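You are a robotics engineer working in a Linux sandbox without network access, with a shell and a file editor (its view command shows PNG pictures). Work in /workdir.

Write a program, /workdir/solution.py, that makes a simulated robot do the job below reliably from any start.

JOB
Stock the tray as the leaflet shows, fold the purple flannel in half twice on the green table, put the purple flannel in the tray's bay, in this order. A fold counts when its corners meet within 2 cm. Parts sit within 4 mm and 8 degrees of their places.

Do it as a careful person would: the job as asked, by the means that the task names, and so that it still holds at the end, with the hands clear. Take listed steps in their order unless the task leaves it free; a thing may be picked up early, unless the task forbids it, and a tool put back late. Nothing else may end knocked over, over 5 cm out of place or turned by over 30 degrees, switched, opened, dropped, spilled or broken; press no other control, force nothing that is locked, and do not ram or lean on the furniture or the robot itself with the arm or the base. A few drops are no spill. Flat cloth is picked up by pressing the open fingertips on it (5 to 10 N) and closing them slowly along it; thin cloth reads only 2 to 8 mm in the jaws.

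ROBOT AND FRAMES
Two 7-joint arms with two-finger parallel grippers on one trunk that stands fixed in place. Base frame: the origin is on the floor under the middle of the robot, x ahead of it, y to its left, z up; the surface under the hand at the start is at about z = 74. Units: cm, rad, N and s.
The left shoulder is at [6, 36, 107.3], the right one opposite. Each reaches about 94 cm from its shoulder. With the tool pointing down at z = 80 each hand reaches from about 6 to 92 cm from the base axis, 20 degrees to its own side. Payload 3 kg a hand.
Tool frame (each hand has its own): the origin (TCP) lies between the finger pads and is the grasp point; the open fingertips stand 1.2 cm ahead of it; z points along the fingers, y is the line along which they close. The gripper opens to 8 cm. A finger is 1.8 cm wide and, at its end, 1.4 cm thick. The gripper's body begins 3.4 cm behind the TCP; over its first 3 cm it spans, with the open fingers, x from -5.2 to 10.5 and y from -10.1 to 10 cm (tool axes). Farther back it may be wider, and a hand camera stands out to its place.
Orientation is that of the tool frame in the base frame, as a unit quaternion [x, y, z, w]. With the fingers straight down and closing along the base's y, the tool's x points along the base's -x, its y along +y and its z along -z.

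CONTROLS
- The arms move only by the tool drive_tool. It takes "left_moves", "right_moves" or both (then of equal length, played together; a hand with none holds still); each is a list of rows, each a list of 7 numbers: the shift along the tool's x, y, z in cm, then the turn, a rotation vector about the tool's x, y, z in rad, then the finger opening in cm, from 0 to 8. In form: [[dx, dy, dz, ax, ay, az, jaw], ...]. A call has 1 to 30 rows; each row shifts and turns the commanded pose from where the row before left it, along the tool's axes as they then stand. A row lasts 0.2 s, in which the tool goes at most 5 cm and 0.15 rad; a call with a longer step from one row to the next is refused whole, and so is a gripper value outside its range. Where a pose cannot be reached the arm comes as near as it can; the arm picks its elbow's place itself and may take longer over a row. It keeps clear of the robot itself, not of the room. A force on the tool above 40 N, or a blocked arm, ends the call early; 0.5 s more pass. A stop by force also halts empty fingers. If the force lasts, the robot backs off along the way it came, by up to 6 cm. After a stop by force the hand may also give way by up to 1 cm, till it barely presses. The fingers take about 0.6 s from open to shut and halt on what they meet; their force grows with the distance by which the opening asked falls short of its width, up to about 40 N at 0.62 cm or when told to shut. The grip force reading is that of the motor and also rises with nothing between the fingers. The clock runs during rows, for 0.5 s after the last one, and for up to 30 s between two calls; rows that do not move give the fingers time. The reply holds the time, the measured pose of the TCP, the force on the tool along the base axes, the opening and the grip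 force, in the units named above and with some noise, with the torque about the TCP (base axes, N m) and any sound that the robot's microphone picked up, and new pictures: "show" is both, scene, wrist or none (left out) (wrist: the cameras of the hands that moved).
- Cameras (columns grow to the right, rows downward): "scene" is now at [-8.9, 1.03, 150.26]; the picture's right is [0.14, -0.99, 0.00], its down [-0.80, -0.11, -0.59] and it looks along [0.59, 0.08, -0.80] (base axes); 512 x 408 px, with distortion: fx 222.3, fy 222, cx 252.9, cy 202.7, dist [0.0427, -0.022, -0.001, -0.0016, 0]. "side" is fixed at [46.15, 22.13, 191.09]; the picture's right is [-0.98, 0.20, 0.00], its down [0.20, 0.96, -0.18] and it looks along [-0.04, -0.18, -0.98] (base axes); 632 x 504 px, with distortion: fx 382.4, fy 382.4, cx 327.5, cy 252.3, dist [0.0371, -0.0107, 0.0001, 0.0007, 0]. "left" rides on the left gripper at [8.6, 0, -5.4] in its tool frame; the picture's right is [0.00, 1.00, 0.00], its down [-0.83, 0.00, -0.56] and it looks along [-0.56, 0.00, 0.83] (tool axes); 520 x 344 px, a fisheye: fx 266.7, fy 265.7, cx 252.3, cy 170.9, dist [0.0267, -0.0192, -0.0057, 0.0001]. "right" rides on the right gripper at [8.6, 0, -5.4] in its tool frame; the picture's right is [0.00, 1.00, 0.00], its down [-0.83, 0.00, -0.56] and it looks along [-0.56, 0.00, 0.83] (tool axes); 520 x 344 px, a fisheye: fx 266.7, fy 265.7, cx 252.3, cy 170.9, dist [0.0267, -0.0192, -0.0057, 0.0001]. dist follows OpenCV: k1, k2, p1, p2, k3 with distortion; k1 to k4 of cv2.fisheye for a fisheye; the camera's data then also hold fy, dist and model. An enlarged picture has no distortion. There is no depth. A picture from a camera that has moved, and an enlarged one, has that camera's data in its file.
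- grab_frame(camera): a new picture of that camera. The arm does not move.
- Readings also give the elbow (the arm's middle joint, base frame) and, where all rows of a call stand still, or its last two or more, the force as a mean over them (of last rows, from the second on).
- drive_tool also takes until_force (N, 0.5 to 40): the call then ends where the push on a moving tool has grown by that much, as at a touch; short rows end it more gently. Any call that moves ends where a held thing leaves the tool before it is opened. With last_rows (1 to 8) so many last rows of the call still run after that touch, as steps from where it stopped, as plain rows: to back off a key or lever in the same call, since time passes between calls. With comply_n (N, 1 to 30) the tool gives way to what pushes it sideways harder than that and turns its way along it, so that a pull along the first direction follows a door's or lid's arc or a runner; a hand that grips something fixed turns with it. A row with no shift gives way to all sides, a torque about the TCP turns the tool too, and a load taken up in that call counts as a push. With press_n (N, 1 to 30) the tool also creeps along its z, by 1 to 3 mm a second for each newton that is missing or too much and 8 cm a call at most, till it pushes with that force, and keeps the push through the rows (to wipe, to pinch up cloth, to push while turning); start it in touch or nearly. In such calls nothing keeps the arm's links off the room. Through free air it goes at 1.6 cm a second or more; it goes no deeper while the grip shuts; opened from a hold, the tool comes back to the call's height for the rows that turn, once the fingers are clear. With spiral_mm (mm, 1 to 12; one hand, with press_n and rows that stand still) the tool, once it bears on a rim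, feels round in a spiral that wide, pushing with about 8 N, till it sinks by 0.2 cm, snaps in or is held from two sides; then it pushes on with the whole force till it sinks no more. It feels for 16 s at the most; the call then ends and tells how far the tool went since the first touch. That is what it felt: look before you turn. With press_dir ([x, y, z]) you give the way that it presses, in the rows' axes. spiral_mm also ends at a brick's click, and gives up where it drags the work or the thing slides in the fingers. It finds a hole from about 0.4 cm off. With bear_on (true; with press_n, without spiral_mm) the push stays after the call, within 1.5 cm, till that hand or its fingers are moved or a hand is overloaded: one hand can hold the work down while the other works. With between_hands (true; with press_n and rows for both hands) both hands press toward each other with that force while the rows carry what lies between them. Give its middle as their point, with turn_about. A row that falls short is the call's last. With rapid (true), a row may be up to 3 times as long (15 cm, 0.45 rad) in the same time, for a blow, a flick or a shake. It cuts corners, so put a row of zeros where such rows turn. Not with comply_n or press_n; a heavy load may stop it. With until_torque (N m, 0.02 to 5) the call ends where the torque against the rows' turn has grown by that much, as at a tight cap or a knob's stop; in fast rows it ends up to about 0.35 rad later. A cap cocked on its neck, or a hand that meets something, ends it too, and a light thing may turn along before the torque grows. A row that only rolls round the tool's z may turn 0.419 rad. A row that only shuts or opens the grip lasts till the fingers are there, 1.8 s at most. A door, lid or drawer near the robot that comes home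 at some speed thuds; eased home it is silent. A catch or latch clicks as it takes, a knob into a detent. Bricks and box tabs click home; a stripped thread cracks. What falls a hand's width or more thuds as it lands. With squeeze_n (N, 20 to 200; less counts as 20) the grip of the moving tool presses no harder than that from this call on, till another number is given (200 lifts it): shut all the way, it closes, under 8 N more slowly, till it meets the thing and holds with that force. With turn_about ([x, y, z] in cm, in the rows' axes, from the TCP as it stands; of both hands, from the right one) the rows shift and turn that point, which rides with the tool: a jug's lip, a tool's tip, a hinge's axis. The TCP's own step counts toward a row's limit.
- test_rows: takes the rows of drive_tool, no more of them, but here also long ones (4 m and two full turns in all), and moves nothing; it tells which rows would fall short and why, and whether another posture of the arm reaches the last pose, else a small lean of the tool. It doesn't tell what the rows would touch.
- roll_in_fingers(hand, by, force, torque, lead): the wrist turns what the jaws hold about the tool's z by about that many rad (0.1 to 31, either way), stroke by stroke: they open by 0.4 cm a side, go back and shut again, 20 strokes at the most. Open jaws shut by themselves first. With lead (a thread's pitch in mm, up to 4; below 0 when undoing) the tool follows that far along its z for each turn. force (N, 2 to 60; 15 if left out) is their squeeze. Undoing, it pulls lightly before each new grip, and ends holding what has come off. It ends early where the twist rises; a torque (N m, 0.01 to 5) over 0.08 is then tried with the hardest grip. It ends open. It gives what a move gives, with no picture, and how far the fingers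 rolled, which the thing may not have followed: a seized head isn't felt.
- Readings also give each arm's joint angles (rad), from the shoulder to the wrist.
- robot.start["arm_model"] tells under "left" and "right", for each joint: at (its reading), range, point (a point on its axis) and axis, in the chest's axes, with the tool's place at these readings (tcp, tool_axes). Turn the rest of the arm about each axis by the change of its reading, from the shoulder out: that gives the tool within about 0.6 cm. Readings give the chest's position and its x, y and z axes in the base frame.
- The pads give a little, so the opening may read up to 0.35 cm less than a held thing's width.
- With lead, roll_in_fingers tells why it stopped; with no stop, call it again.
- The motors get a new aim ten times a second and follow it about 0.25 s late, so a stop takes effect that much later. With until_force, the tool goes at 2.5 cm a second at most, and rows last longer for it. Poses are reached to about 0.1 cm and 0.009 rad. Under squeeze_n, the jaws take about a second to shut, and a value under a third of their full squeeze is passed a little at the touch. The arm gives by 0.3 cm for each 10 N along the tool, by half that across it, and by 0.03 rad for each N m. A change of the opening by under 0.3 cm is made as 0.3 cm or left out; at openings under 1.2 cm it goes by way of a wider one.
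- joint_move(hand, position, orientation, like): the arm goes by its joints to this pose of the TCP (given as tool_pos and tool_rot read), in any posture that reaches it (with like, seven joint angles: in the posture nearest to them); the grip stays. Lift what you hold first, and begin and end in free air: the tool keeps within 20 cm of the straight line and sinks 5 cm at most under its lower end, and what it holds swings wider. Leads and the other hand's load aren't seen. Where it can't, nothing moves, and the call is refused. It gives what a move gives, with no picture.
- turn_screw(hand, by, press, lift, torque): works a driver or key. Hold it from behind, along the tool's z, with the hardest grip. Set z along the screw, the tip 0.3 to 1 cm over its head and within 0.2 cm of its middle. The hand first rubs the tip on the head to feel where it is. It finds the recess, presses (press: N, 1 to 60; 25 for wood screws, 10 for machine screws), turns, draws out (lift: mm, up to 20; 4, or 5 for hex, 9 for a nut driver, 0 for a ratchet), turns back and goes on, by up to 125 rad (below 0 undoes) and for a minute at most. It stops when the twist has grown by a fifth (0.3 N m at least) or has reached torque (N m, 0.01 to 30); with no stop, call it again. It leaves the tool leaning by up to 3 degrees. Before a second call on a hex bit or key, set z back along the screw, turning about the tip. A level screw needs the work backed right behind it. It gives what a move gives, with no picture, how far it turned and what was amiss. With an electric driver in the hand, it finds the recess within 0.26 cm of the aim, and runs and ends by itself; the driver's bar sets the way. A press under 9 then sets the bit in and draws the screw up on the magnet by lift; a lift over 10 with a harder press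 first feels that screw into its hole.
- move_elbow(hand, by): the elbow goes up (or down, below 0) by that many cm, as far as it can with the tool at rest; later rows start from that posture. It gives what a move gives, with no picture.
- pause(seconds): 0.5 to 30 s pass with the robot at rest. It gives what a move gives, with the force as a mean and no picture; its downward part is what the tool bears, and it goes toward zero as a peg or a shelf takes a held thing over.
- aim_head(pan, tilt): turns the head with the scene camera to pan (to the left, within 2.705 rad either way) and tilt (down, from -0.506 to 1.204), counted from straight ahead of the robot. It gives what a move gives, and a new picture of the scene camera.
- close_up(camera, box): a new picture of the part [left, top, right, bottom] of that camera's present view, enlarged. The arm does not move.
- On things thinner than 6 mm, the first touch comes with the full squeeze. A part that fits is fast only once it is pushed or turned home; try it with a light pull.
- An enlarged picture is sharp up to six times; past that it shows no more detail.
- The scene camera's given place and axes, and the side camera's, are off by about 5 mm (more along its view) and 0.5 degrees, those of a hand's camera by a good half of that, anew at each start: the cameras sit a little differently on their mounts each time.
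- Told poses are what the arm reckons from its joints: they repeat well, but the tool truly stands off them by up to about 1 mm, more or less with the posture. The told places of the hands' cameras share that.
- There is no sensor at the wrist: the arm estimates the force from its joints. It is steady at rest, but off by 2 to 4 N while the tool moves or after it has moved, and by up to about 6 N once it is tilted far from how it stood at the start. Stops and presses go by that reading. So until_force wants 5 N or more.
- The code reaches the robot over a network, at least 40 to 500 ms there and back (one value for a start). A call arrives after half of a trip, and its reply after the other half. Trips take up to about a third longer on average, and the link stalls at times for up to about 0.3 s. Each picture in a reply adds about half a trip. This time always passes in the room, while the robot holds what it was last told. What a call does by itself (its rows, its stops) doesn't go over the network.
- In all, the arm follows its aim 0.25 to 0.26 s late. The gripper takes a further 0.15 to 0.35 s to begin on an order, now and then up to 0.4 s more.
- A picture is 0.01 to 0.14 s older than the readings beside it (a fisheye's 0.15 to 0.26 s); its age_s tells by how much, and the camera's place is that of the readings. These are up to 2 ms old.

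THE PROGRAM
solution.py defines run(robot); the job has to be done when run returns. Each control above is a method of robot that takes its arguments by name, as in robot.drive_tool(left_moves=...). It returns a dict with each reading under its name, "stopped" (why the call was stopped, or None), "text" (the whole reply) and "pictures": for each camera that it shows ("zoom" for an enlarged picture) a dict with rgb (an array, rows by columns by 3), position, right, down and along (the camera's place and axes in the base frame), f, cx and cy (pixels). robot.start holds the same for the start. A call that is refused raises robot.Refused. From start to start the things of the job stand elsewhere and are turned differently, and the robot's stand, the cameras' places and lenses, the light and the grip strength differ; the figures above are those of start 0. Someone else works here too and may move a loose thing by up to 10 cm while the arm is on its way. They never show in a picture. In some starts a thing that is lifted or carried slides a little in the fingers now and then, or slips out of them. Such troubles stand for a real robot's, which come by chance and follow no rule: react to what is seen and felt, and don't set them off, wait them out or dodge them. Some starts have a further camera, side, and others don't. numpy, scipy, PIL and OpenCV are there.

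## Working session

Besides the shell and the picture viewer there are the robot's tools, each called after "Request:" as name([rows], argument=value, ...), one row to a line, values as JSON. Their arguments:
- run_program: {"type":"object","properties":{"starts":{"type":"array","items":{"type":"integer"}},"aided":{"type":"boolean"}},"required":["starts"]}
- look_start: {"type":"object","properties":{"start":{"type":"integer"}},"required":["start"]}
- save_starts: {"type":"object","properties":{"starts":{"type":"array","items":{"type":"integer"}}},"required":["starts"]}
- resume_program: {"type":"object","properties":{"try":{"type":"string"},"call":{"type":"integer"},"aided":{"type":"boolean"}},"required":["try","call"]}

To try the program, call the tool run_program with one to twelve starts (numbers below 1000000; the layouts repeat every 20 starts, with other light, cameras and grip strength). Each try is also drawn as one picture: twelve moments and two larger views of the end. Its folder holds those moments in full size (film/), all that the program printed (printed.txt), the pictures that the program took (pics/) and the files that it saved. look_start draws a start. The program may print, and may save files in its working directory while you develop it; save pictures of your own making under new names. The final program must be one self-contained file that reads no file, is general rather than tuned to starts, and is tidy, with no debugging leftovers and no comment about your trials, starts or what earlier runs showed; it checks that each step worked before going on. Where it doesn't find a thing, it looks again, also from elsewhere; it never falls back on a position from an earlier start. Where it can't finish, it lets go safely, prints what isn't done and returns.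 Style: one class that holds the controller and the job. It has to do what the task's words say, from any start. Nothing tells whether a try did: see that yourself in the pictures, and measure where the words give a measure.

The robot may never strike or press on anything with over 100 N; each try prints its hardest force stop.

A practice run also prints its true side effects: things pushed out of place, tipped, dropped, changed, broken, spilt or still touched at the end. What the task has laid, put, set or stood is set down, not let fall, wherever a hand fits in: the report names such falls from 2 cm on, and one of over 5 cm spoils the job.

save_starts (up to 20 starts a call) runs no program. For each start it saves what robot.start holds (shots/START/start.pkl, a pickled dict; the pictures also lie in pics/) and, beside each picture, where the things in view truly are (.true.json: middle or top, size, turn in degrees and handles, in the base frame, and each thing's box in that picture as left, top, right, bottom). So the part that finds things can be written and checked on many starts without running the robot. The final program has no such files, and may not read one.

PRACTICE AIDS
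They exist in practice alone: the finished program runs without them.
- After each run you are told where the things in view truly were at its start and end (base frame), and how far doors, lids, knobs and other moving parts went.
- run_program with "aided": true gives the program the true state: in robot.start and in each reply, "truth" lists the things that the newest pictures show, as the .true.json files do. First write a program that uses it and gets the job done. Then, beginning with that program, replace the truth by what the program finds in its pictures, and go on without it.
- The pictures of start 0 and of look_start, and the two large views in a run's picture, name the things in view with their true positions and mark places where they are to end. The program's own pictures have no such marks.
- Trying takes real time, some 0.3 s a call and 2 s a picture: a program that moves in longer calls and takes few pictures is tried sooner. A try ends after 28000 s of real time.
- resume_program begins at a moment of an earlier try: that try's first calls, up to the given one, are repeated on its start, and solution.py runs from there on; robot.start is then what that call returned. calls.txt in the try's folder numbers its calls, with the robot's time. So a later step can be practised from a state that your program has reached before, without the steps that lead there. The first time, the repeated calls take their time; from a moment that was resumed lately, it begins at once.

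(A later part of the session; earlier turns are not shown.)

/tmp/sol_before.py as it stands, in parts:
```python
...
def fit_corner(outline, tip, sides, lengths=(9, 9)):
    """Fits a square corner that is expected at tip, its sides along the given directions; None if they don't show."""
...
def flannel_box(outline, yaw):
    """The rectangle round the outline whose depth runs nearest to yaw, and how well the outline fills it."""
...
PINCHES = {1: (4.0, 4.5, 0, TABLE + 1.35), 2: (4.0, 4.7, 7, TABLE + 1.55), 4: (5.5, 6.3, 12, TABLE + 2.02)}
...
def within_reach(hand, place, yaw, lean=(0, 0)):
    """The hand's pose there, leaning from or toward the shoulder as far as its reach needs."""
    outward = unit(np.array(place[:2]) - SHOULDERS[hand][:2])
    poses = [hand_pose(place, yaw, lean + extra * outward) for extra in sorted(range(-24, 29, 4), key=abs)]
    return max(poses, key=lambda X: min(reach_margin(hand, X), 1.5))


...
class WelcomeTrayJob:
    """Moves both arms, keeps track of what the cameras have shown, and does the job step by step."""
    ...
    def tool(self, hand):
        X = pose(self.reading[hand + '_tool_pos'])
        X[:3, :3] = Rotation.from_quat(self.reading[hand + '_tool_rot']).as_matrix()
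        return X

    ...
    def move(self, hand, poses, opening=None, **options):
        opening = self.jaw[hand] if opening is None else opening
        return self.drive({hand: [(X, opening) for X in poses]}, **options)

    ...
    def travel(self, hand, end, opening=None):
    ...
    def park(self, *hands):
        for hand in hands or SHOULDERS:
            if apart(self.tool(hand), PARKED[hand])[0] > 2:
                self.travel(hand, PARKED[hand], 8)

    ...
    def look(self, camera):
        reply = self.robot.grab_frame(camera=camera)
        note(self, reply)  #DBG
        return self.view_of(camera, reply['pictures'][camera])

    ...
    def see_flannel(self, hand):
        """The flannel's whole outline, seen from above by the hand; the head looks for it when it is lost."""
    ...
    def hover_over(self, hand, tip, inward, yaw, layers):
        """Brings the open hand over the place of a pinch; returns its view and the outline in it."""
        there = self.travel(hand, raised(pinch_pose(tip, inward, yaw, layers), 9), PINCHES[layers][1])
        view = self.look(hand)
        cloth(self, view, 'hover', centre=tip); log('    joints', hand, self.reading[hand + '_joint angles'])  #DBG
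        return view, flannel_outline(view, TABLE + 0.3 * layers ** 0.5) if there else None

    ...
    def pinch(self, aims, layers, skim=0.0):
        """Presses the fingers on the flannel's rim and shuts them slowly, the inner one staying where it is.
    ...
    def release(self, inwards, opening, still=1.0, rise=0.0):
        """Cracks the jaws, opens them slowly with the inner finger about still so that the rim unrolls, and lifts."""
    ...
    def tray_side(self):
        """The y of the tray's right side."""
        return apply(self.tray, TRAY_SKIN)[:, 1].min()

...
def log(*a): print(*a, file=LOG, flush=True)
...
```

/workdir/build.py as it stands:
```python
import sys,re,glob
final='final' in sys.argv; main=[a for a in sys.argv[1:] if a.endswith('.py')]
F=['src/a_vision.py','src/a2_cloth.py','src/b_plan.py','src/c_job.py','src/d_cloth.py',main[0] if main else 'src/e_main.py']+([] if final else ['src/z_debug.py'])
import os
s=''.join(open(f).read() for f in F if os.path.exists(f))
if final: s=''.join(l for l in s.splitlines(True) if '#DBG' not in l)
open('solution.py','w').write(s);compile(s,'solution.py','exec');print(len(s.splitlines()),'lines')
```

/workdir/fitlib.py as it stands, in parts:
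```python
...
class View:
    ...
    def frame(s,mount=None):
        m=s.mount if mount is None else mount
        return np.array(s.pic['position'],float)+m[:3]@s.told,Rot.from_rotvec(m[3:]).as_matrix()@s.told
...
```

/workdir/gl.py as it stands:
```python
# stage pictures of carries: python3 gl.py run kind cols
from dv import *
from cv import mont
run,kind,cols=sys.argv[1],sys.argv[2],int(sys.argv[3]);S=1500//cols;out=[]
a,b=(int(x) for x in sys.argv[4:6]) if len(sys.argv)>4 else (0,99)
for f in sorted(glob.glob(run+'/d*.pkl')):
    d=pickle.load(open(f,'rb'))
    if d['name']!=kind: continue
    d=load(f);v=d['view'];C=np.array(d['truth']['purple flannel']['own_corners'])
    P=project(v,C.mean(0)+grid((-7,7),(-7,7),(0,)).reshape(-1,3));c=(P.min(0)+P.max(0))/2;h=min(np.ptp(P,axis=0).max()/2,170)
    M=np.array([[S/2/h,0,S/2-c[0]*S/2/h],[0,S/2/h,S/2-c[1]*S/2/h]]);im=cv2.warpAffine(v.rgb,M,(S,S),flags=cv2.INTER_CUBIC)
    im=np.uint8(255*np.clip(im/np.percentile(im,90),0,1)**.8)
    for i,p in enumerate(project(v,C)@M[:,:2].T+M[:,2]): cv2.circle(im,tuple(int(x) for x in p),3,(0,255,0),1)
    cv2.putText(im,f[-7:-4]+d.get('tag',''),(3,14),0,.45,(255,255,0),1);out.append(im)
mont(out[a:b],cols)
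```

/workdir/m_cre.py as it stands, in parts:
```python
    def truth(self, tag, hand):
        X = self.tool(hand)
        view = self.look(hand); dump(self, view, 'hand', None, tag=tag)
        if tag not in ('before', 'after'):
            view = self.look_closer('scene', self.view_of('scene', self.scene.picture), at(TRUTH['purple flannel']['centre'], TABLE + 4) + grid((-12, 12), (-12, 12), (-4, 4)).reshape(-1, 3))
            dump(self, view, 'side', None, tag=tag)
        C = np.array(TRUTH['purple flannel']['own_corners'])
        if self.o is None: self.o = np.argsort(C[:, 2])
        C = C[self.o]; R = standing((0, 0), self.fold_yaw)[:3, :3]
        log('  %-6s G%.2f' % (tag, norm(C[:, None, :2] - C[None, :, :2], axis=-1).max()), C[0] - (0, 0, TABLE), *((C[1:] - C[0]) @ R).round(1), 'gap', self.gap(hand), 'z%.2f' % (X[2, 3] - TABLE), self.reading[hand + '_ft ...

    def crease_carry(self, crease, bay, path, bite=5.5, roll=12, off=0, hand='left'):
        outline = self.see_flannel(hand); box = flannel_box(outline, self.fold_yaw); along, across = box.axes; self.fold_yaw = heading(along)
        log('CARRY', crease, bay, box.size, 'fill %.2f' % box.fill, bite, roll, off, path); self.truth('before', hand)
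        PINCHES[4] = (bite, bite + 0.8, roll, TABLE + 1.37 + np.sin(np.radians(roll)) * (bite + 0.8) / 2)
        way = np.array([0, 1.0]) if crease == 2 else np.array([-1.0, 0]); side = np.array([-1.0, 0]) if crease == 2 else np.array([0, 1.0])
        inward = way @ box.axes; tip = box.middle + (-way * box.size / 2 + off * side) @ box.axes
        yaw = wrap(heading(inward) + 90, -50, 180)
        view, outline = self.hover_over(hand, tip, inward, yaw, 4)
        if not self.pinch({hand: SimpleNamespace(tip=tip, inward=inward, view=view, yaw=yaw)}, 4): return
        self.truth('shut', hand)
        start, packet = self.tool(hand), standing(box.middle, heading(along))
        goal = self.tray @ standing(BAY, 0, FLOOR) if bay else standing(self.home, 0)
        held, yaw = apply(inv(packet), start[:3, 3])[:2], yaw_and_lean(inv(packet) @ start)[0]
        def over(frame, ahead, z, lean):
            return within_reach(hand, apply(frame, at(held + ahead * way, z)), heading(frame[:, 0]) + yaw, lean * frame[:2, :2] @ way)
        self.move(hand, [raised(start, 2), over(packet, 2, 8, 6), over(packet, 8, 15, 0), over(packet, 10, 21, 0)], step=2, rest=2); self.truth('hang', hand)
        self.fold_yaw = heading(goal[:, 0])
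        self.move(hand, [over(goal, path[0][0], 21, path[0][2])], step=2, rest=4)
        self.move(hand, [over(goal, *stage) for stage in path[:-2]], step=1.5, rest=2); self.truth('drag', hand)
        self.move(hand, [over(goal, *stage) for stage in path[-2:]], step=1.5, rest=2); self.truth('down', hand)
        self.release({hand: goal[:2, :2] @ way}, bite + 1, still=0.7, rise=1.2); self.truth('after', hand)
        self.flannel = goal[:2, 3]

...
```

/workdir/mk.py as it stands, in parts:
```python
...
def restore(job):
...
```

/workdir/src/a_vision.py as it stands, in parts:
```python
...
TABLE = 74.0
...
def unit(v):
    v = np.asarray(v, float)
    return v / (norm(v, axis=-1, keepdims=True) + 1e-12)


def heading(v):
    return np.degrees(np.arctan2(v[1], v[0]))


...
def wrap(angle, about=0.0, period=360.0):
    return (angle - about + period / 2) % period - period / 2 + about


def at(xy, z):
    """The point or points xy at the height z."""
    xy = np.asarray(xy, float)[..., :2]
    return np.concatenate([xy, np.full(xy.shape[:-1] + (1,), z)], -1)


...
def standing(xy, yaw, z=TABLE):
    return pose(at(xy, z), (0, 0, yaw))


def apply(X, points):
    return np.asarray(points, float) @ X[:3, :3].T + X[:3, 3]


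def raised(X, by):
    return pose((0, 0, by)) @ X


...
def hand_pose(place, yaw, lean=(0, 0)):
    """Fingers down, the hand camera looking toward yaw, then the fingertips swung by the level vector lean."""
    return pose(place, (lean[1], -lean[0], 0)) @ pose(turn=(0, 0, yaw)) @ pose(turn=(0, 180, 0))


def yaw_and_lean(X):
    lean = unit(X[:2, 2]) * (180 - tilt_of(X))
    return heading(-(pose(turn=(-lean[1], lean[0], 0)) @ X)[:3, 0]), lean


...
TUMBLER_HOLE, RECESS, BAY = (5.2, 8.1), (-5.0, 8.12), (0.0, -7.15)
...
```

```bash
cd /workdir; cut -c1-150 runs/037_start77/log.txt | grep -v "joints\|hover\|see open\|changed\|press"; python3 gl.py runs/037_start77 side 4
```

```text
RESTORE runs/030_start77 0.05
CARRY 2 True [15.   15.75] fill 0.96 5.5 12 0 [(13, 17.5, 0), (10, 15, 0), (4, 11.5, 0), (0.5, 7.5, 0), (0, 5.5, 0), (0.3, 4, 0)]
  before G1.12 [38.7 -3.5  0.3] [0.1 0.1 0.6] [0.5 0.4 2.4] [ 0.3 -0.7  2.5] gap 8.0 z35.46 1.2
    pinch 4 1.24 7.5 z2.17
  shut   G1.22 [38.8 -3.1  0.3] [0.1 0.1 0.6] [0.5 0.4 2.4] [ 0.3 -0.8  2.5] gap 1.24 z2.17 7.5
  hang   G5.71 [42.2 -5.9  6.3] [-2.4  3.7  2.1] [-2.5  4.8  2.7] [-3.   4.9  4.4] gap 1.19 z20.64 1.0
  drag   G3.08 [56.3 19.4  1.1] [-2.2  1.7 -0.2] [-1.8  2.5  1.3] [-2.4  1.2  1.5] gap 1.19 z8.11 1.6
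  down   G2.83 [56.2 19.4  1.1] [-2.1  1.9  0.8] [-1.5  2.2  2.5] [-2.2  0.9  2.5] gap 1.19 z4.65 3.5
  after  G2.90 [56.3 19.4  1.1] [-2.1  2.   0.4] [-1.6  2.3  2.1] [-2.4  1.   2.1] gap 6.5 z14.77 0.3
CARRY 1 False [15.85 15.69] fill 0.90 5.5 12 0 [(13, 17.5, 0), (10, 15, 0), (4, 11.5, 0), (0.5, 7.5, 0), (0, 5.5, 0), (0.3, 4, 0)]
  before G2.90 [56.3 19.4  1.1] [-2.3  1.8  0.4] [-1.8  2.1  2.1] [-2.5  0.7  2.1] gap 8.0 z35.43 -0.1
  STOP stopped in row 4 (left hand): the force on the tool passed its limit at 46 N (the readings are from after the 
  STOP stopped in row 4 (left hand): the force on the tool passed its limit at 41 N (the readings are from after the 
    pinch 4 3.74 3.9 z4.54
  shut   G2.83 [55.6 19.9  1.1] [-2.1  1.9  0.4] [-1.7  2.2  2.1] [-2.3  0.8  2.1] gap 3.74 z4.54 3.9
  hang   G2.83 [55.6 19.9  1.1] [-2.1  1.9  0.4] [-1.7  2.2  2.1] [-2.3  0.8  2.1] gap 0.0 z21.14 0.7
  drag   G2.83 [55.6 19.9  1.1] [-1.9  2.1  0.4] [-1.4  2.4  2.1] [-2.2  1.1  2.1] gap 0.0 z7.55 1.5
  down   G2.83 [55.6 19.9  1.1] [-1.9  2.1  0.4] [-1.4  2.4  2.1] [-2.2  1.1  2.1] gap 0.0 z3.94 1.1
  after  G2.83 [55.6 19.9  1.1] [-1.9  2.1  0.4] [-1.4  2.4  2.1] [-2.2  1.1  2.1] gap 6.5 z14.23 1.1
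CARRY 1 True [16.33 16.96] fill 0.89 5.5 12 0 [(13, 17.5, 0), (10, 15, 0), (4, 11.5, 0), (0.5, 7.5, 0), (0, 5.5, 0), (0.3, 4, 0)]
  before G2.83 [55.6 19.9  1.1] [-2.1  1.8  0.4] [-1.7  2.2  2.1] [-2.3  0.8  2.1] gap 8.0 z35.37 0.7
  STOP stopped in row 4 (left hand): the force on the tool passed its limit at 50 N (the readings are from after the 
  STOP stopped in row 4 (left hand): the force on the tool passed its limit at 40 N (the readings are from after the 
    pinch 4 3.15 4.3 z4.45
  shut   G2.80 [54.3 20.9  1.1] [-1.9  2.1  0.4] [-1.3  2.4  2.1] [-2.   1.   2.2] gap 3.15 z4.45 4.3
  hang   G2.80 [54.3 20.9  1.1] [-1.9  2.1  0.4] [-1.3  2.4  2.2] [-2.   1.   2.2] gap 0.0 z21.03 0.9
  drag   G2.80 [54.3 20.9  1.1] [-1.6  2.3  0.4] [-1.   2.5  2.2] [-1.9  1.2  2.2] gap 0.0 z8.17 1.7
  down   G2.80 [54.3 20.9  1.1] [-1.6  2.3  0.4] [-1.   2.5  2.1] [-1.9  1.2  2.2] gap 0.0 z4.58 2.6
  after  G2.80 [54.3 20.9  1.1] [-1.6  2.3  0.4] [-1.   2.5  2.1] [-1.9  1.2  2.2] gap 6.51 z14.80 0.0
CARRY 2 False [15.94 15.75] fill 0.92 5.5 12 0 [(13, 17.5, 0), (10, 15, 0), (4, 11.5, 0), (0.5, 7.5, 0), (0, 5.5, 0), (0.3, 4, 0)]
  before G2.80 [54.3 20.9  1.1] [-2.1  1.9  0.4] [-1.5  2.2  2.1] [-2.1  0.7  2.2] gap 8.0 z35.38 0.7
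  STOP stopped in row 4 (left hand): the force on the tool passed its limit at 44 N (the readings are from after the 
  STOP stopped in row 3 (left hand): the force on the tool passed its limit at 45 N (the readings are from after the 
    pinch 4 4.67 7.9 z4.65
  shut   G2.86 [54.4 20.9  1.1] [-2.2  1.9  0.4] [-1.6  2.2  2.2] [-2.2  0.7  2.2] gap 4.67 z4.65 7.9
  hang   G2.86 [54.4 20.9  1.1] [-2.2  1.9  0.4] [-1.6  2.2  2.2] [-2.2  0.7  2.2] gap 0.0 z21.10 1.4
  drag   G2.86 [54.4 20.9  1.1] [-1.7  2.3  0.4] [-1.1  2.5  2.2] [-2.   1.2  2.2] gap 0.0 z7.43 1.3
  down   G2.86 [54.4 20.9  1.1] [-1.7  2.3  0.4] [-1.1  2.5  2.2] [-2.   1.2  2.2] gap 0.0 z4.01 0.2
  after  G2.86 [54.4 20.9  1.1] [-1.7  2.3  0.4] [-1.1  2.5  2.2] [-2.   1.2  2.2] gap 6.5 z14.23 0.1
  elbow left [0.443, 0.503, 0.538, 1.335, -0.197, 1.756, 0.136] [23.51, 23.01, 131.58] [0.661, 0.459, 0.237, 1.339, -0.079, 1.74, 0.058] [21.5, 21.51,
```

View /workdir/v/a.png

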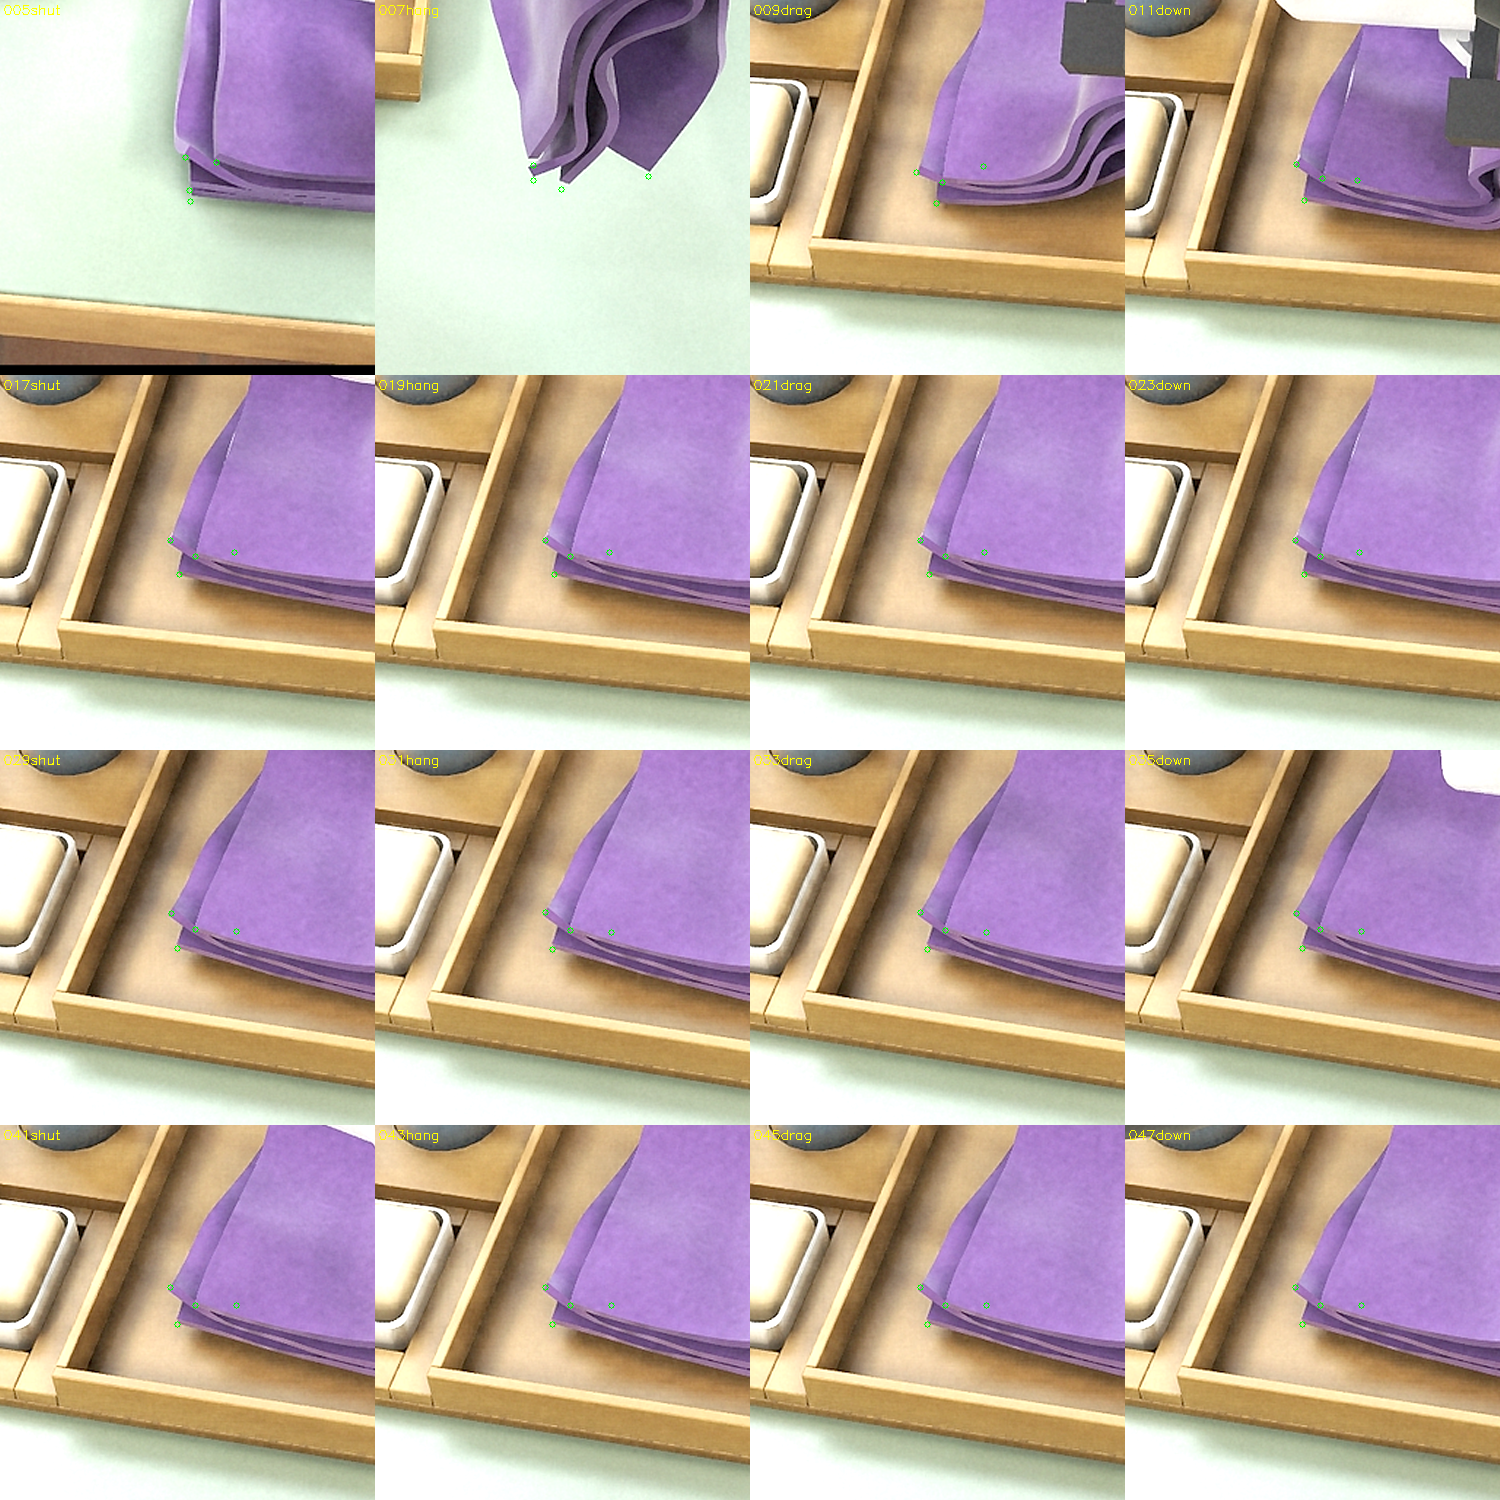

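```bash
cd /workdir; python3 - <<'E'
s=open('m_cre.py').read()
s=s[:s.index('    def crease_carry')]+'''    def packet(self):
        outline = self.see_flannel('left'); box = flannel_box(outline, self.fold_yaw); along, across = box.axes; self.fold_yaw = heading(along)
        self.truth('before', 'left')
        return box, box.middle - box.size[0] / 2 * along + box.size[1] / 2 * across

    def stroke(self, corner, axes, a, b, z):
        A, B = (hand_pose(at(corner + np.array(p) @ axes, TABLE + z + 1.3), -90 + heading(axes[0])) for p in (a, b))
        log('STROKE', a, b, z)
        self.travel('left', raised(A, 4), 0); self.move('left', [A], step=1.5); self.move('left', [B], step=1, rest=2); log('   f', self.reading['left_ft_force']); self.move('left', [raised(B, 8)]); self.truth('after', 'left')

    def carry_packet(self, mode, bite=5.5, roll=12, lean=8, still=0.7, zend=3.2, rise=1.2, off=3.5):
        box, corner = self.packet(); along, across = box.axes
        log('CARRY', mode, box.size, 'fill %.2f' % box.fill, bite, roll, lean, still, zend, off)
        PINCHES[4] = (bite, bite + 0.8, roll, TABLE + 1.37 + np.sin(np.radians(roll)) * (bite + 0.8) / 2)
        offset, inward, far = {'near': ((0, -off), (1, 0), (15.5, -13)), 'side': ((off, 0), (0, -1), (13, -15.5))}[mode]
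        offset, inward = np.array(offset) @ box.axes, unit(inward) @ box.axes
        yaw = wrap(heading(inward) + 90, -50, 180)
        view, outline = self.hover_over('left', corner + offset, inward, yaw, 4)
        corner = fit_corner(outline, corner, (along, -across), (12, 12))
        if not self.pinch({'left': SimpleNamespace(tip=corner + offset, inward=inward, view=view, yaw=yaw)}, 4): return
        self.truth('shut', 'left')
        start, packet = self.tool('left'), standing(corner, heading(along))
        goal = standing(self.home, 0)
        held, yaw = apply(inv(packet), start[:3, 3])[:2], yaw_and_lean(inv(packet) @ start)[0]; way = inv(packet)[:2, :2] @ inward
        def over(frame, part, z, lean):
            return within_reach('left', apply(frame, at(held + part * (far - held), z)), heading(frame[:, 0]) + yaw, -lean * frame[:2, :2] @ way)
        self.move('left', [raised(start, 2), over(packet, 0.35, 7.8, 0), over(packet, 0.8, 19, 0), over(goal, 0.9, 19, 0)], step=2, rest=4); self.truth('hang', 'left'); self.fold_yaw = 0
        self.move('left', [over(goal, *stage) for stage in ((0.9, 14.5, 0), (0.6, 10.3, 0), (0.25, 6, lean * 0.7), (0, zend, lean))], step=1.5, rest=2); self.truth('down', 'left')
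        self.release({'left': goal[:2, :2] @ way}, bite + 1, still=still, rise=rise); self.truth('after', 'left')
        self.flannel = apply(goal, (8, -8, 0))[:2]

    def do(self):
        restore(self); self.folds = 2; self.o = None; self.scene = self.look('scene')
        self.look('right'); self.flannel = np.array(TRUTH['purple flannel']['centre'][:2]); self.park('right'); self.home = np.array([40, self.tray_side() - 7])
        self.carry_packet('side')
        box, corner = self.packet()
        for z in (2.6, 2.1, 1.6):
            self.stroke(corner, box.axes, (3, -11), (3, 1), z)
        self.stroke(corner, box.axes, (3, -15), (3, 0), 1.6)
        self.carry_packet('side', still=2.0, rise=0.5)


def run(robot):
    WelcomeTrayJob(robot).do()
'''
open('m_str.py','w').write(s)
E
python3 mk.py m_str.py runs/030_start77 runs/030_start83
```

```text
1983 lines
```

Request:
resume_program(try="030_start77", call=244, aided=true)

```text
start 77: the program ran to its end; ended at 608 s after 66 calls; force stops 0; side effects: none; picture: runs/038_start77/film.png
truly, at the start (base frame, cm): little green bottle middle [51.0, 51.1, 78.0], turned 87.0 degrees; little pink bottle middle [61.5, -8.4, 78.0], turned -116.0 degrees; little black bottle middle [44.9, 22.3, 78.0], turned 69.0 degrees; little yellow bottle middle [42.5, 50.9, 78.0], turned 15.0 degrees; blue tumbler middle [48.5, -20.8, 78.0], turned 77.0 degrees; soap dish middle [42.4, 10.2, 75.0], turned -164.0 degrees; guest soap middle [38.8, 0.3, 75.2], turned 16.0 degrees; purple flannel middle [52.8, -32.1, 75.7], its own corners [[47.9, -29.3, 74.3], [48.2, -45.4, 74.4], [54.5, -42.1, 74.8], [62.6, -22.4, 74.3]], 38% lying open; green table top [73.4, -5.0, 74.0], turned -90.0 degrees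; tray's bay top [60.4, 14.8, 74.6], turned -90.0 degrees; welcome tray middle [60.4, 22.0, 75.4], turned -90.0 degrees; leaflet middle [94.4, 21.7, 87.3], turned -97.0 degrees
truly, at the end (base frame, cm): little green bottle middle [68.6, 37.1, 78.6], turned -90.0 degrees; little pink bottle middle [63.2, 37.2, 78.6], turned -93.0 degrees; little black bottle middle [57.8, 37.2, 78.6], turned -89.0 degrees; little yellow bottle middle [52.4, 37.1, 78.6], turned -89.0 degrees; blue tumbler middle [65.6, 30.2, 78.6], turned 137.0 degrees; soap dish middle [55.5, 30.1, 75.6], turned -89.0 degrees; guest soap middle [55.5, 30.1, 76.3], turned 90.0 degrees; purple flannel middle [47.5, -8.9, 75.2], its own corners [[54.8, -2.7, 75.2], [56.4, -3.4, 74.5], [57.6, -8.4, 74.5], [52.2, 0.0, 74.3]], 30% lying open; green table top [73.4, -5.0, 74.0], turned -90.0 degrees; tray's bay top [60.4, 14.8, 74.6], turned -90.0 degrees; welcome tray middle [60.4, 22.0, 75.4], turned -90.0 degrees
```

```bash
cd /workdir; cut -c1-150 runs/038_start77/log.txt | grep -v "joints\|hover\|see open\|changed\|press"; python3 gl.py runs/038_start77 hand 6
```

```text
RESTORE runs/030_start77 0.05
  before G1.12 [38.7 -3.5  0.3] [0.1 0.1 0.6] [0.5 0.4 2.4] [ 0.3 -0.7  2.5] gap 8.0 z35.46 1.2
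CARRY side [15.   15.75] fill 0.96 5.5 12 8 0.7 3.2 3.5
    pinch 4 1.06 11.1 z2.33
  shut   G4.57 [38.8 -4.2  0.3] [ 0.7 -2.8  0.9] [ 1.4 -1.8  2.8] [ 0.7 -4.5  4.7] gap 1.06 z2.33 11.1
  hang   G10.55 [46.  -7.6  0.3] [ 3.1 -8.7 17.2] [ 3.7 -8.  19.3] [  2.4 -10.3  20.5] gap 1.0 z18.54 0.2
  down   G4.12 [40.7 -5.1  0.3] [ 0.2 -1.8  2.1] [ 0.7 -1.6  4.5] [-0.4 -4.1  5.3] gap 0.97 z3.35 5.2
  after  G2.75 [40.4 -6.2  0.3] [-0.8  1.9  0. ] [-0.9  2.6  1.2] [-1.   0.5  2.2] gap 6.5 z13.43 1.8
  before G2.75 [40.4 -6.2  0.3] [-0.6  2.   0. ] [-0.6  2.7  1.2] [-0.9  0.6  2.2] gap 8.0 z35.43 2.3
STROKE (3, -11) (3, 1) 2.6
   f [-2.2, 0.1, 1.5]
  after  G2.79 [43.1  1.4  0.3] [0.8 2.  0. ] [1.  2.6 1.1] [-0.1  1.4  1.9] gap 0.0 z11.95 2.0
STROKE (3, -11) (3, 1) 2.1
   f [-1.8, -1.2, 1.4]
  after  G2.22 [46.9  6.4  0.3] [1.1 0.9 0.2] [1.9 1.1 0.7] [0.5 1.2 2.7] gap 0.0 z11.35 0.7
STROKE (3, -11) (3, 1) 1.6
   f [-1.1, -0.4, -0.8]
  after  G1.66 [48.   6.9  0.3] [0.8 0.7 0. ] [1.2 0.9 0.3] [1.  1.3 2.7] gap 0.0 z10.83 0.1
STROKE (3, -15) (3, 0) 1.6
   f [-0.7, -0.5, 1.1]
  after  G1.80 [48.1  6.9  0.3] [0.7 0.7 0. ] [1.1 1.  0.3] [1.2 1.4 2.8] gap 0.0 z10.87 0.1
  before G1.80 [48.1  6.9  0.3] [0.8 0.6 0. ] [1.3 0.8 0.3] [1.4 1.2 2.8] gap 8.0 z35.51 0.7
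CARRY side [15.09 16.55] fill 0.87 5.5 12 8 2.0 3.2 3.5
    pinch 4 1.26 16.0 z2.36
  shut   G1.70 [47.6  7.4  0.3] [1.2 0.3 0.1] [1.7 0.4 0.5] [1.  0.9 2.7] gap 1.26 z2.36 16.0
  hang   G3.20 [ 55.  -10.8  14.4] [ 2.6 -1.2 -6. ] [ 2.   0.2 -0.9] [ 2.8 -1.6  1.5] gap 1.2 z18.28 0.7
  down   G9.99 [49.8 -1.7  2.2] [ 7.5 -6.6 -1.7] [ 3.8 -1.9 -1.8] [ 1.9 -2.  -0.6] gap 1.19 z3.24 4.4
  after  G9.99 [52.2  0.   0.3] [ 5.4 -8.4  0.2] [ 4.2 -3.4  0.2] [ 2.6 -2.7  0.9] gap 6.45 z12.73 1.4
```

View /workdir/v/a.png

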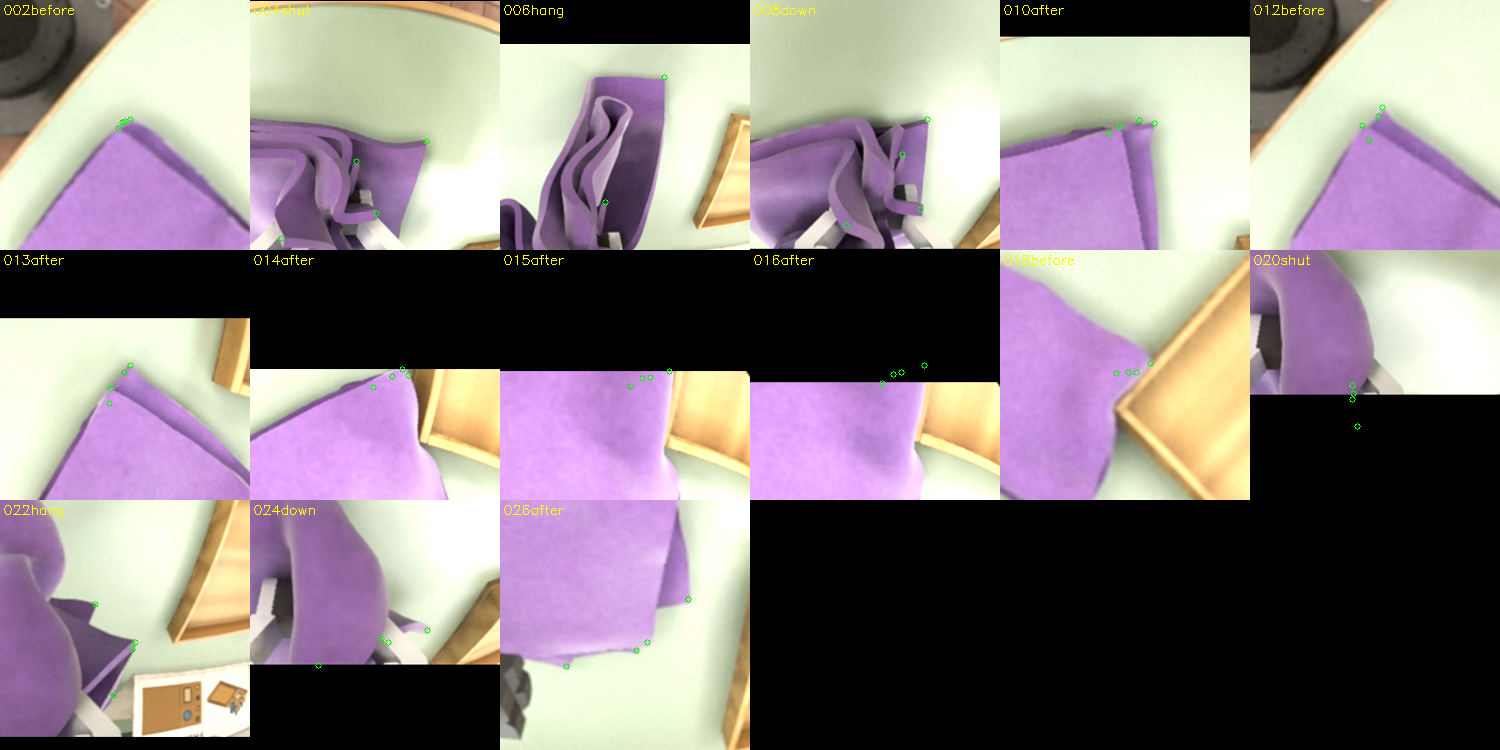

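```bash
cd /workdir; python3 - <<'E'
s=open('m_cre.py').read()
s=s[:s.index('    def crease_carry')]+'''    def packet(self):
        outline = self.see_flannel('left'); box = flannel_box(outline, self.fold_yaw); along, across = box.axes; self.fold_yaw = heading(along)
        self.truth('before', 'left'); log('   box', box.middle, box.size, self.fold_yaw)
        return box

    def wipe(self, poses, opening, z=3.0, press=5):
        self.travel('left', raised(poses[0], 5), opening); self.move('left', [poses[0]], step=1.5, until_force=8)
        if press: self.move('left', [self.tool('left')], rest=6, press_n=press)
        dz = self.tool('left')[2, 3] - poses[0][2, 3]; log('WIPE z%.2f' % (self.tool('left')[2, 3] - TABLE), self.reading['left_ft_force'])
        self.move('left', [raised(X, dz) for X in poses[1:]], step=1, rest=2); log('   f', self.reading['left_ft_force'])
        self.move('left', [raised(self.tool('left'), 9)]); self.truth('after', 'left')

    def crease_carry(self, path, bite=5.5, roll=12, hand='left'):
        box = self.packet(); along, across = box.axes
        log('CARRY', bite, roll, path)
        PINCHES[4] = (bite, bite + 0.8, roll, TABLE + 1.37 + np.sin(np.radians(roll)) * (bite + 0.8) / 2)
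        inward = across; tip = box.middle - box.size[1] / 2 * across
        view, outline = self.hover_over(hand, tip, inward, 0, 4)
        if not self.pinch({hand: SimpleNamespace(tip=tip, inward=inward, view=view, yaw=0)}, 4): return
        self.truth('shut', hand)
        X = self.tool(hand); ty = heading(self.tray[:, 0])
        def over(y, z, lean=0): return hand_pose(apply(self.tray, (0, y, z)), ty, -lean * self.tray[:2, 1])
        y0 = apply(inv(self.tray), X[:3, 3])[1]
        self.move(hand, [raised(X, 1), over(y0 + 1, 7, 6), over(y0 + 2, path[0][1])], step=1.5, rest=0)
        for stage in path:
            self.move(hand, [over(*stage)], step=1.2, rest=2); self.truth('go', hand)
        self.release({hand: -self.tray[:2, 1]}, bite + 1, still=0.3, rise=1.2); self.truth('after', hand)
        self.flannel = apply(self.tray, at(BAY, 0))[:2]

    def do(self):
        restore(self); self.folds = 2; self.o = None; self.scene = self.look('scene')
        self.look('right'); self.flannel = np.array(TRUTH['purple flannel']['centre'][:2]); self.park('right')
        box = self.packet(); end = apply(self.tray, (0, -18 - 13.5, 0))[:2]
        poses = [hand_pose(at(box.middle + (0, -2) + (end - box.middle) * t, TABLE + 3.2) + (0, 2 * (t == 0), 0), self.fold_yaw - 180 + (180 - self.fold_yaw) * t) for t in np.linspace(0, 1, 7)]
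        self.wipe(poses, 6); self.fold_yaw = 180; self.flannel = end
        self.crease_carry([(-14, 12), (-11, 12), (-8.2, 12), (-5.6, 8), (-3.5, 5)])
        box = self.packet(); local = apply(inv(self.tray), at(box.middle, 0))[:2]
        for extra in (0.5, 1.5):
            box = self.packet(); local = apply(inv(self.tray), at(box.middle, 0))[:2]
            shift = np.array([10 + extra - local[0] - box.size[0] / 2, -17.35 - extra - local[1] + box.size[1] / 2]); log('JOG', shift)
            self.wipe([hand_pose(apply(self.tray, at(local + d, 3.9)), 45) for d in (0, shift)], 5, press=4)
        self.packet()


def run(robot):
    WelcomeTrayJob(robot).do()
'''
s=s.replace("if tag not in ('before', 'after'):","if tag not in ('before',):")
open('m_wal.py','w').write(s)
E
python3 mk.py m_wal.py runs/030_start77 runs/030_start83
```

```text
1985 lines
```

Request:
resume_program(try="030_start77", call=244, aided=true)

```text
start 77: the program ran to its end; ended at 607 s after 70 calls; force stops 0; side effects: none; picture: runs/039_start77/film.png
truly, at the start (base frame, cm): little green bottle middle [51.0, 51.1, 78.0], turned 87.0 degrees; little pink bottle middle [61.5, -8.4, 78.0], turned -116.0 degrees; little black bottle middle [44.9, 22.3, 78.0], turned 69.0 degrees; little yellow bottle middle [42.5, 50.9, 78.0], turned 15.0 degrees; blue tumbler middle [48.5, -20.8, 78.0], turned 77.0 degrees; soap dish middle [42.4, 10.2, 75.0], turned -164.0 degrees; guest soap middle [38.8, 0.3, 75.2], turned 16.0 degrees; purple flannel middle [52.8, -32.1, 75.7], its own corners [[47.9, -29.3, 74.3], [48.2, -45.4, 74.4], [54.5, -42.1, 74.8], [62.6, -22.4, 74.3]], 38% lying open; green table top [73.4, -5.0, 74.0], turned -90.0 degrees; tray's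 bay top [60.4, 14.8, 74.6], turned -90.0 degrees; welcome tray middle [60.4, 22.0, 75.4], turned -90.0 degrees; leaflet middle [94.4, 21.7, 87.3], turned -97.0 degrees
truly, at the end (base frame, cm): little green bottle middle [68.6, 37.1, 78.6], turned -90.0 degrees; little pink bottle middle [63.2, 37.2, 78.6], turned -93.0 degrees; little black bottle middle [57.8, 37.2, 78.6], turned -89.0 degrees; little yellow bottle middle [52.4, 37.1, 78.6], turned -89.0 degrees; blue tumbler middle [65.6, 30.2, 78.6], turned 137.0 degrees; soap dish middle [55.5, 30.1, 75.6], turned -89.0 degrees; guest soap middle [55.5, 30.1, 76.3], turned 90.0 degrees; purple flannel middle [62.1, 14.1, 75.8], its own corners [[70.5, 7.0, 76.1], [69.7, 5.8, 75.9], [68.4, 7.5, 74.9], [67.2, 9.6, 74.8]], 29% lying open; green table top [73.4, -5.0, 74.0], turned -90.0 degrees; tray's bay top [60.4, 14.8, 74.6], turned -90.0 degrees; welcome tray middle [60.4, 22.0, 75.4], turned -90.0 degrees; leaflet middle [94.4, 21.7, 87.3], turned -97.0 degrees
```

```bash
cd /workdir; cut -c1-150 runs/039_start77/log.txt | grep -v "joints\|hover\|see open\|changed\|press"; python3 gl.py runs/039_start77 side 5
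```

```text
RESTORE runs/030_start77 0.05
  before G1.12 [38.7 -3.5  0.3] [0.1 0.1 0.6] [0.5 0.4 2.4] [ 0.3 -0.7  2.5] gap 8.0 z35.41 1.2
   box [ 46.12 -10.33] [15.   15.76] 1.4498088359832764
WIPE z3.02 [-1.9, 0.7, 4.3]
   f [-1.8, -1.1, 3.7]
  after  G1.26 [ 67.8 -18.9   0.3] [0.  0.  0.6] [-0.4 -0.1  2.5] [0.  1.1 2.5] gap 6.0 z11.87 0.7
  before G1.26 [ 67.8 -18.9   0.3] [0.  0.  0.6] [0.4 0.1 2.5] [ 0.  -1.1  2.5] gap 8.0 z35.02 2.4
   box [ 61.4  -11.79] [15.36 16.06] 177.98401641845703
CARRY 5.5 12 [(-14, 12), (-11, 12), (-8.2, 12), (-5.6, 8), (-3.5, 5)]
    pinch 4 1.43 7.0 z2.16
  shut   G1.33 [ 67.5 -19.4   0.3] [-0.1 -0.   0.6] [0.3 0.2 2.4] [ 0.  -1.1  2.4] gap 1.43 z2.16 7.0
  go     G1.53 [67.1  2.4  1.1] [-0.1  0.7  1. ] [0.2 1.5 2.4] [-0.4  0.3  3.4] gap 1.33 z12.05 0.5
  go     G1.32 [67.1  7.2  0.9] [-0.2  0.3  0.5] [0.2 1.3 1.7] [-0.3  0.4  2.5] gap 1.33 z12.02 1.5
  go     G1.43 [67.2  9.6  0.9] [-0.1  0.4  0.6] [0.3 1.4 1.7] [-0.3  0.5  2.6] gap 1.33 z11.95 0.6
  go     G1.32 [67.2  9.6  0.9] [-0.1 -0.   0.7] [ 0.3 -0.2  2.5] [-0.2 -1.3  2.5] gap 1.33 z7.97 1.4
  go     G1.53 [67.2  9.6  0.9] [-0.1 -0.1  0.8] [ 0.3 -0.3  2.5] [-0.2 -1.5  2.4] gap 1.33 z5.04 1.5
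  after  G1.43 [67.2  9.6  0.9] [-0.1 -0.1  0.8] [ 0.3 -0.2  2.5] [-0.3 -1.4  2.4] gap 6.51 z15.19 0.9
  before G1.43 [67.2  9.6  0.9] [-0.1 -0.1  0.8] [ 0.3 -0.2  2.5] [-0.3 -1.4  2.4] gap 8.0 z35.49 0.8
   box [60.42 17.09] [15.77 16.17] -179.054680287838
  before G1.43 [67.2  9.6  0.9] [-0.1 -0.1  0.8] [ 0.3 -0.2  2.5] [-0.3 -1.4  2.4] gap 8.0 z35.38 1.9
   box [60.49 17.02] [15.79 16.16] -179.1103338599205
JOG [ 2.76 -4.63]
WIPE z3.63 [-1.3, -0.9, 2.9]
   f [-2.1, 1.7, 3.1]
  after  G3.98 [67.2  9.6  0.8] [-1.1  2.   0.1] [-1.8  3.5  1.4] [-2.8  2.2  1.5] gap 4.99 z12.58 2.1
  before G3.98 [67.2  9.6  0.8] [-0.9  2.1  0.1] [-1.6  3.6  1.4] [-2.6  2.4  1.5] gap 8.0 z35.51 1.1
   box [62.08 13.74] [16.99 17.49] -175.27985429763794
JOG [ 1.6  -1.67]
WIPE z3.65 [-0.5, -0.7, 2.8]
   f [-3.1, 1.4, 3.1]
  after  G4.55 [67.2  9.6  0.8] [-1.   2.2  0.1] [-2.2  4.   1.1] [-3.1  2.9  1.3] gap 4.99 z12.64 2.3
  before G4.55 [67.2  9.6  0.8] [-1.   2.2  0.1] [-2.2  4.   1.1] [-3.1  2.9  1.3] gap 8.0 z35.33 0.4
   box [62.22 13.52] [17.25 17.38] -175.3938798904419
```

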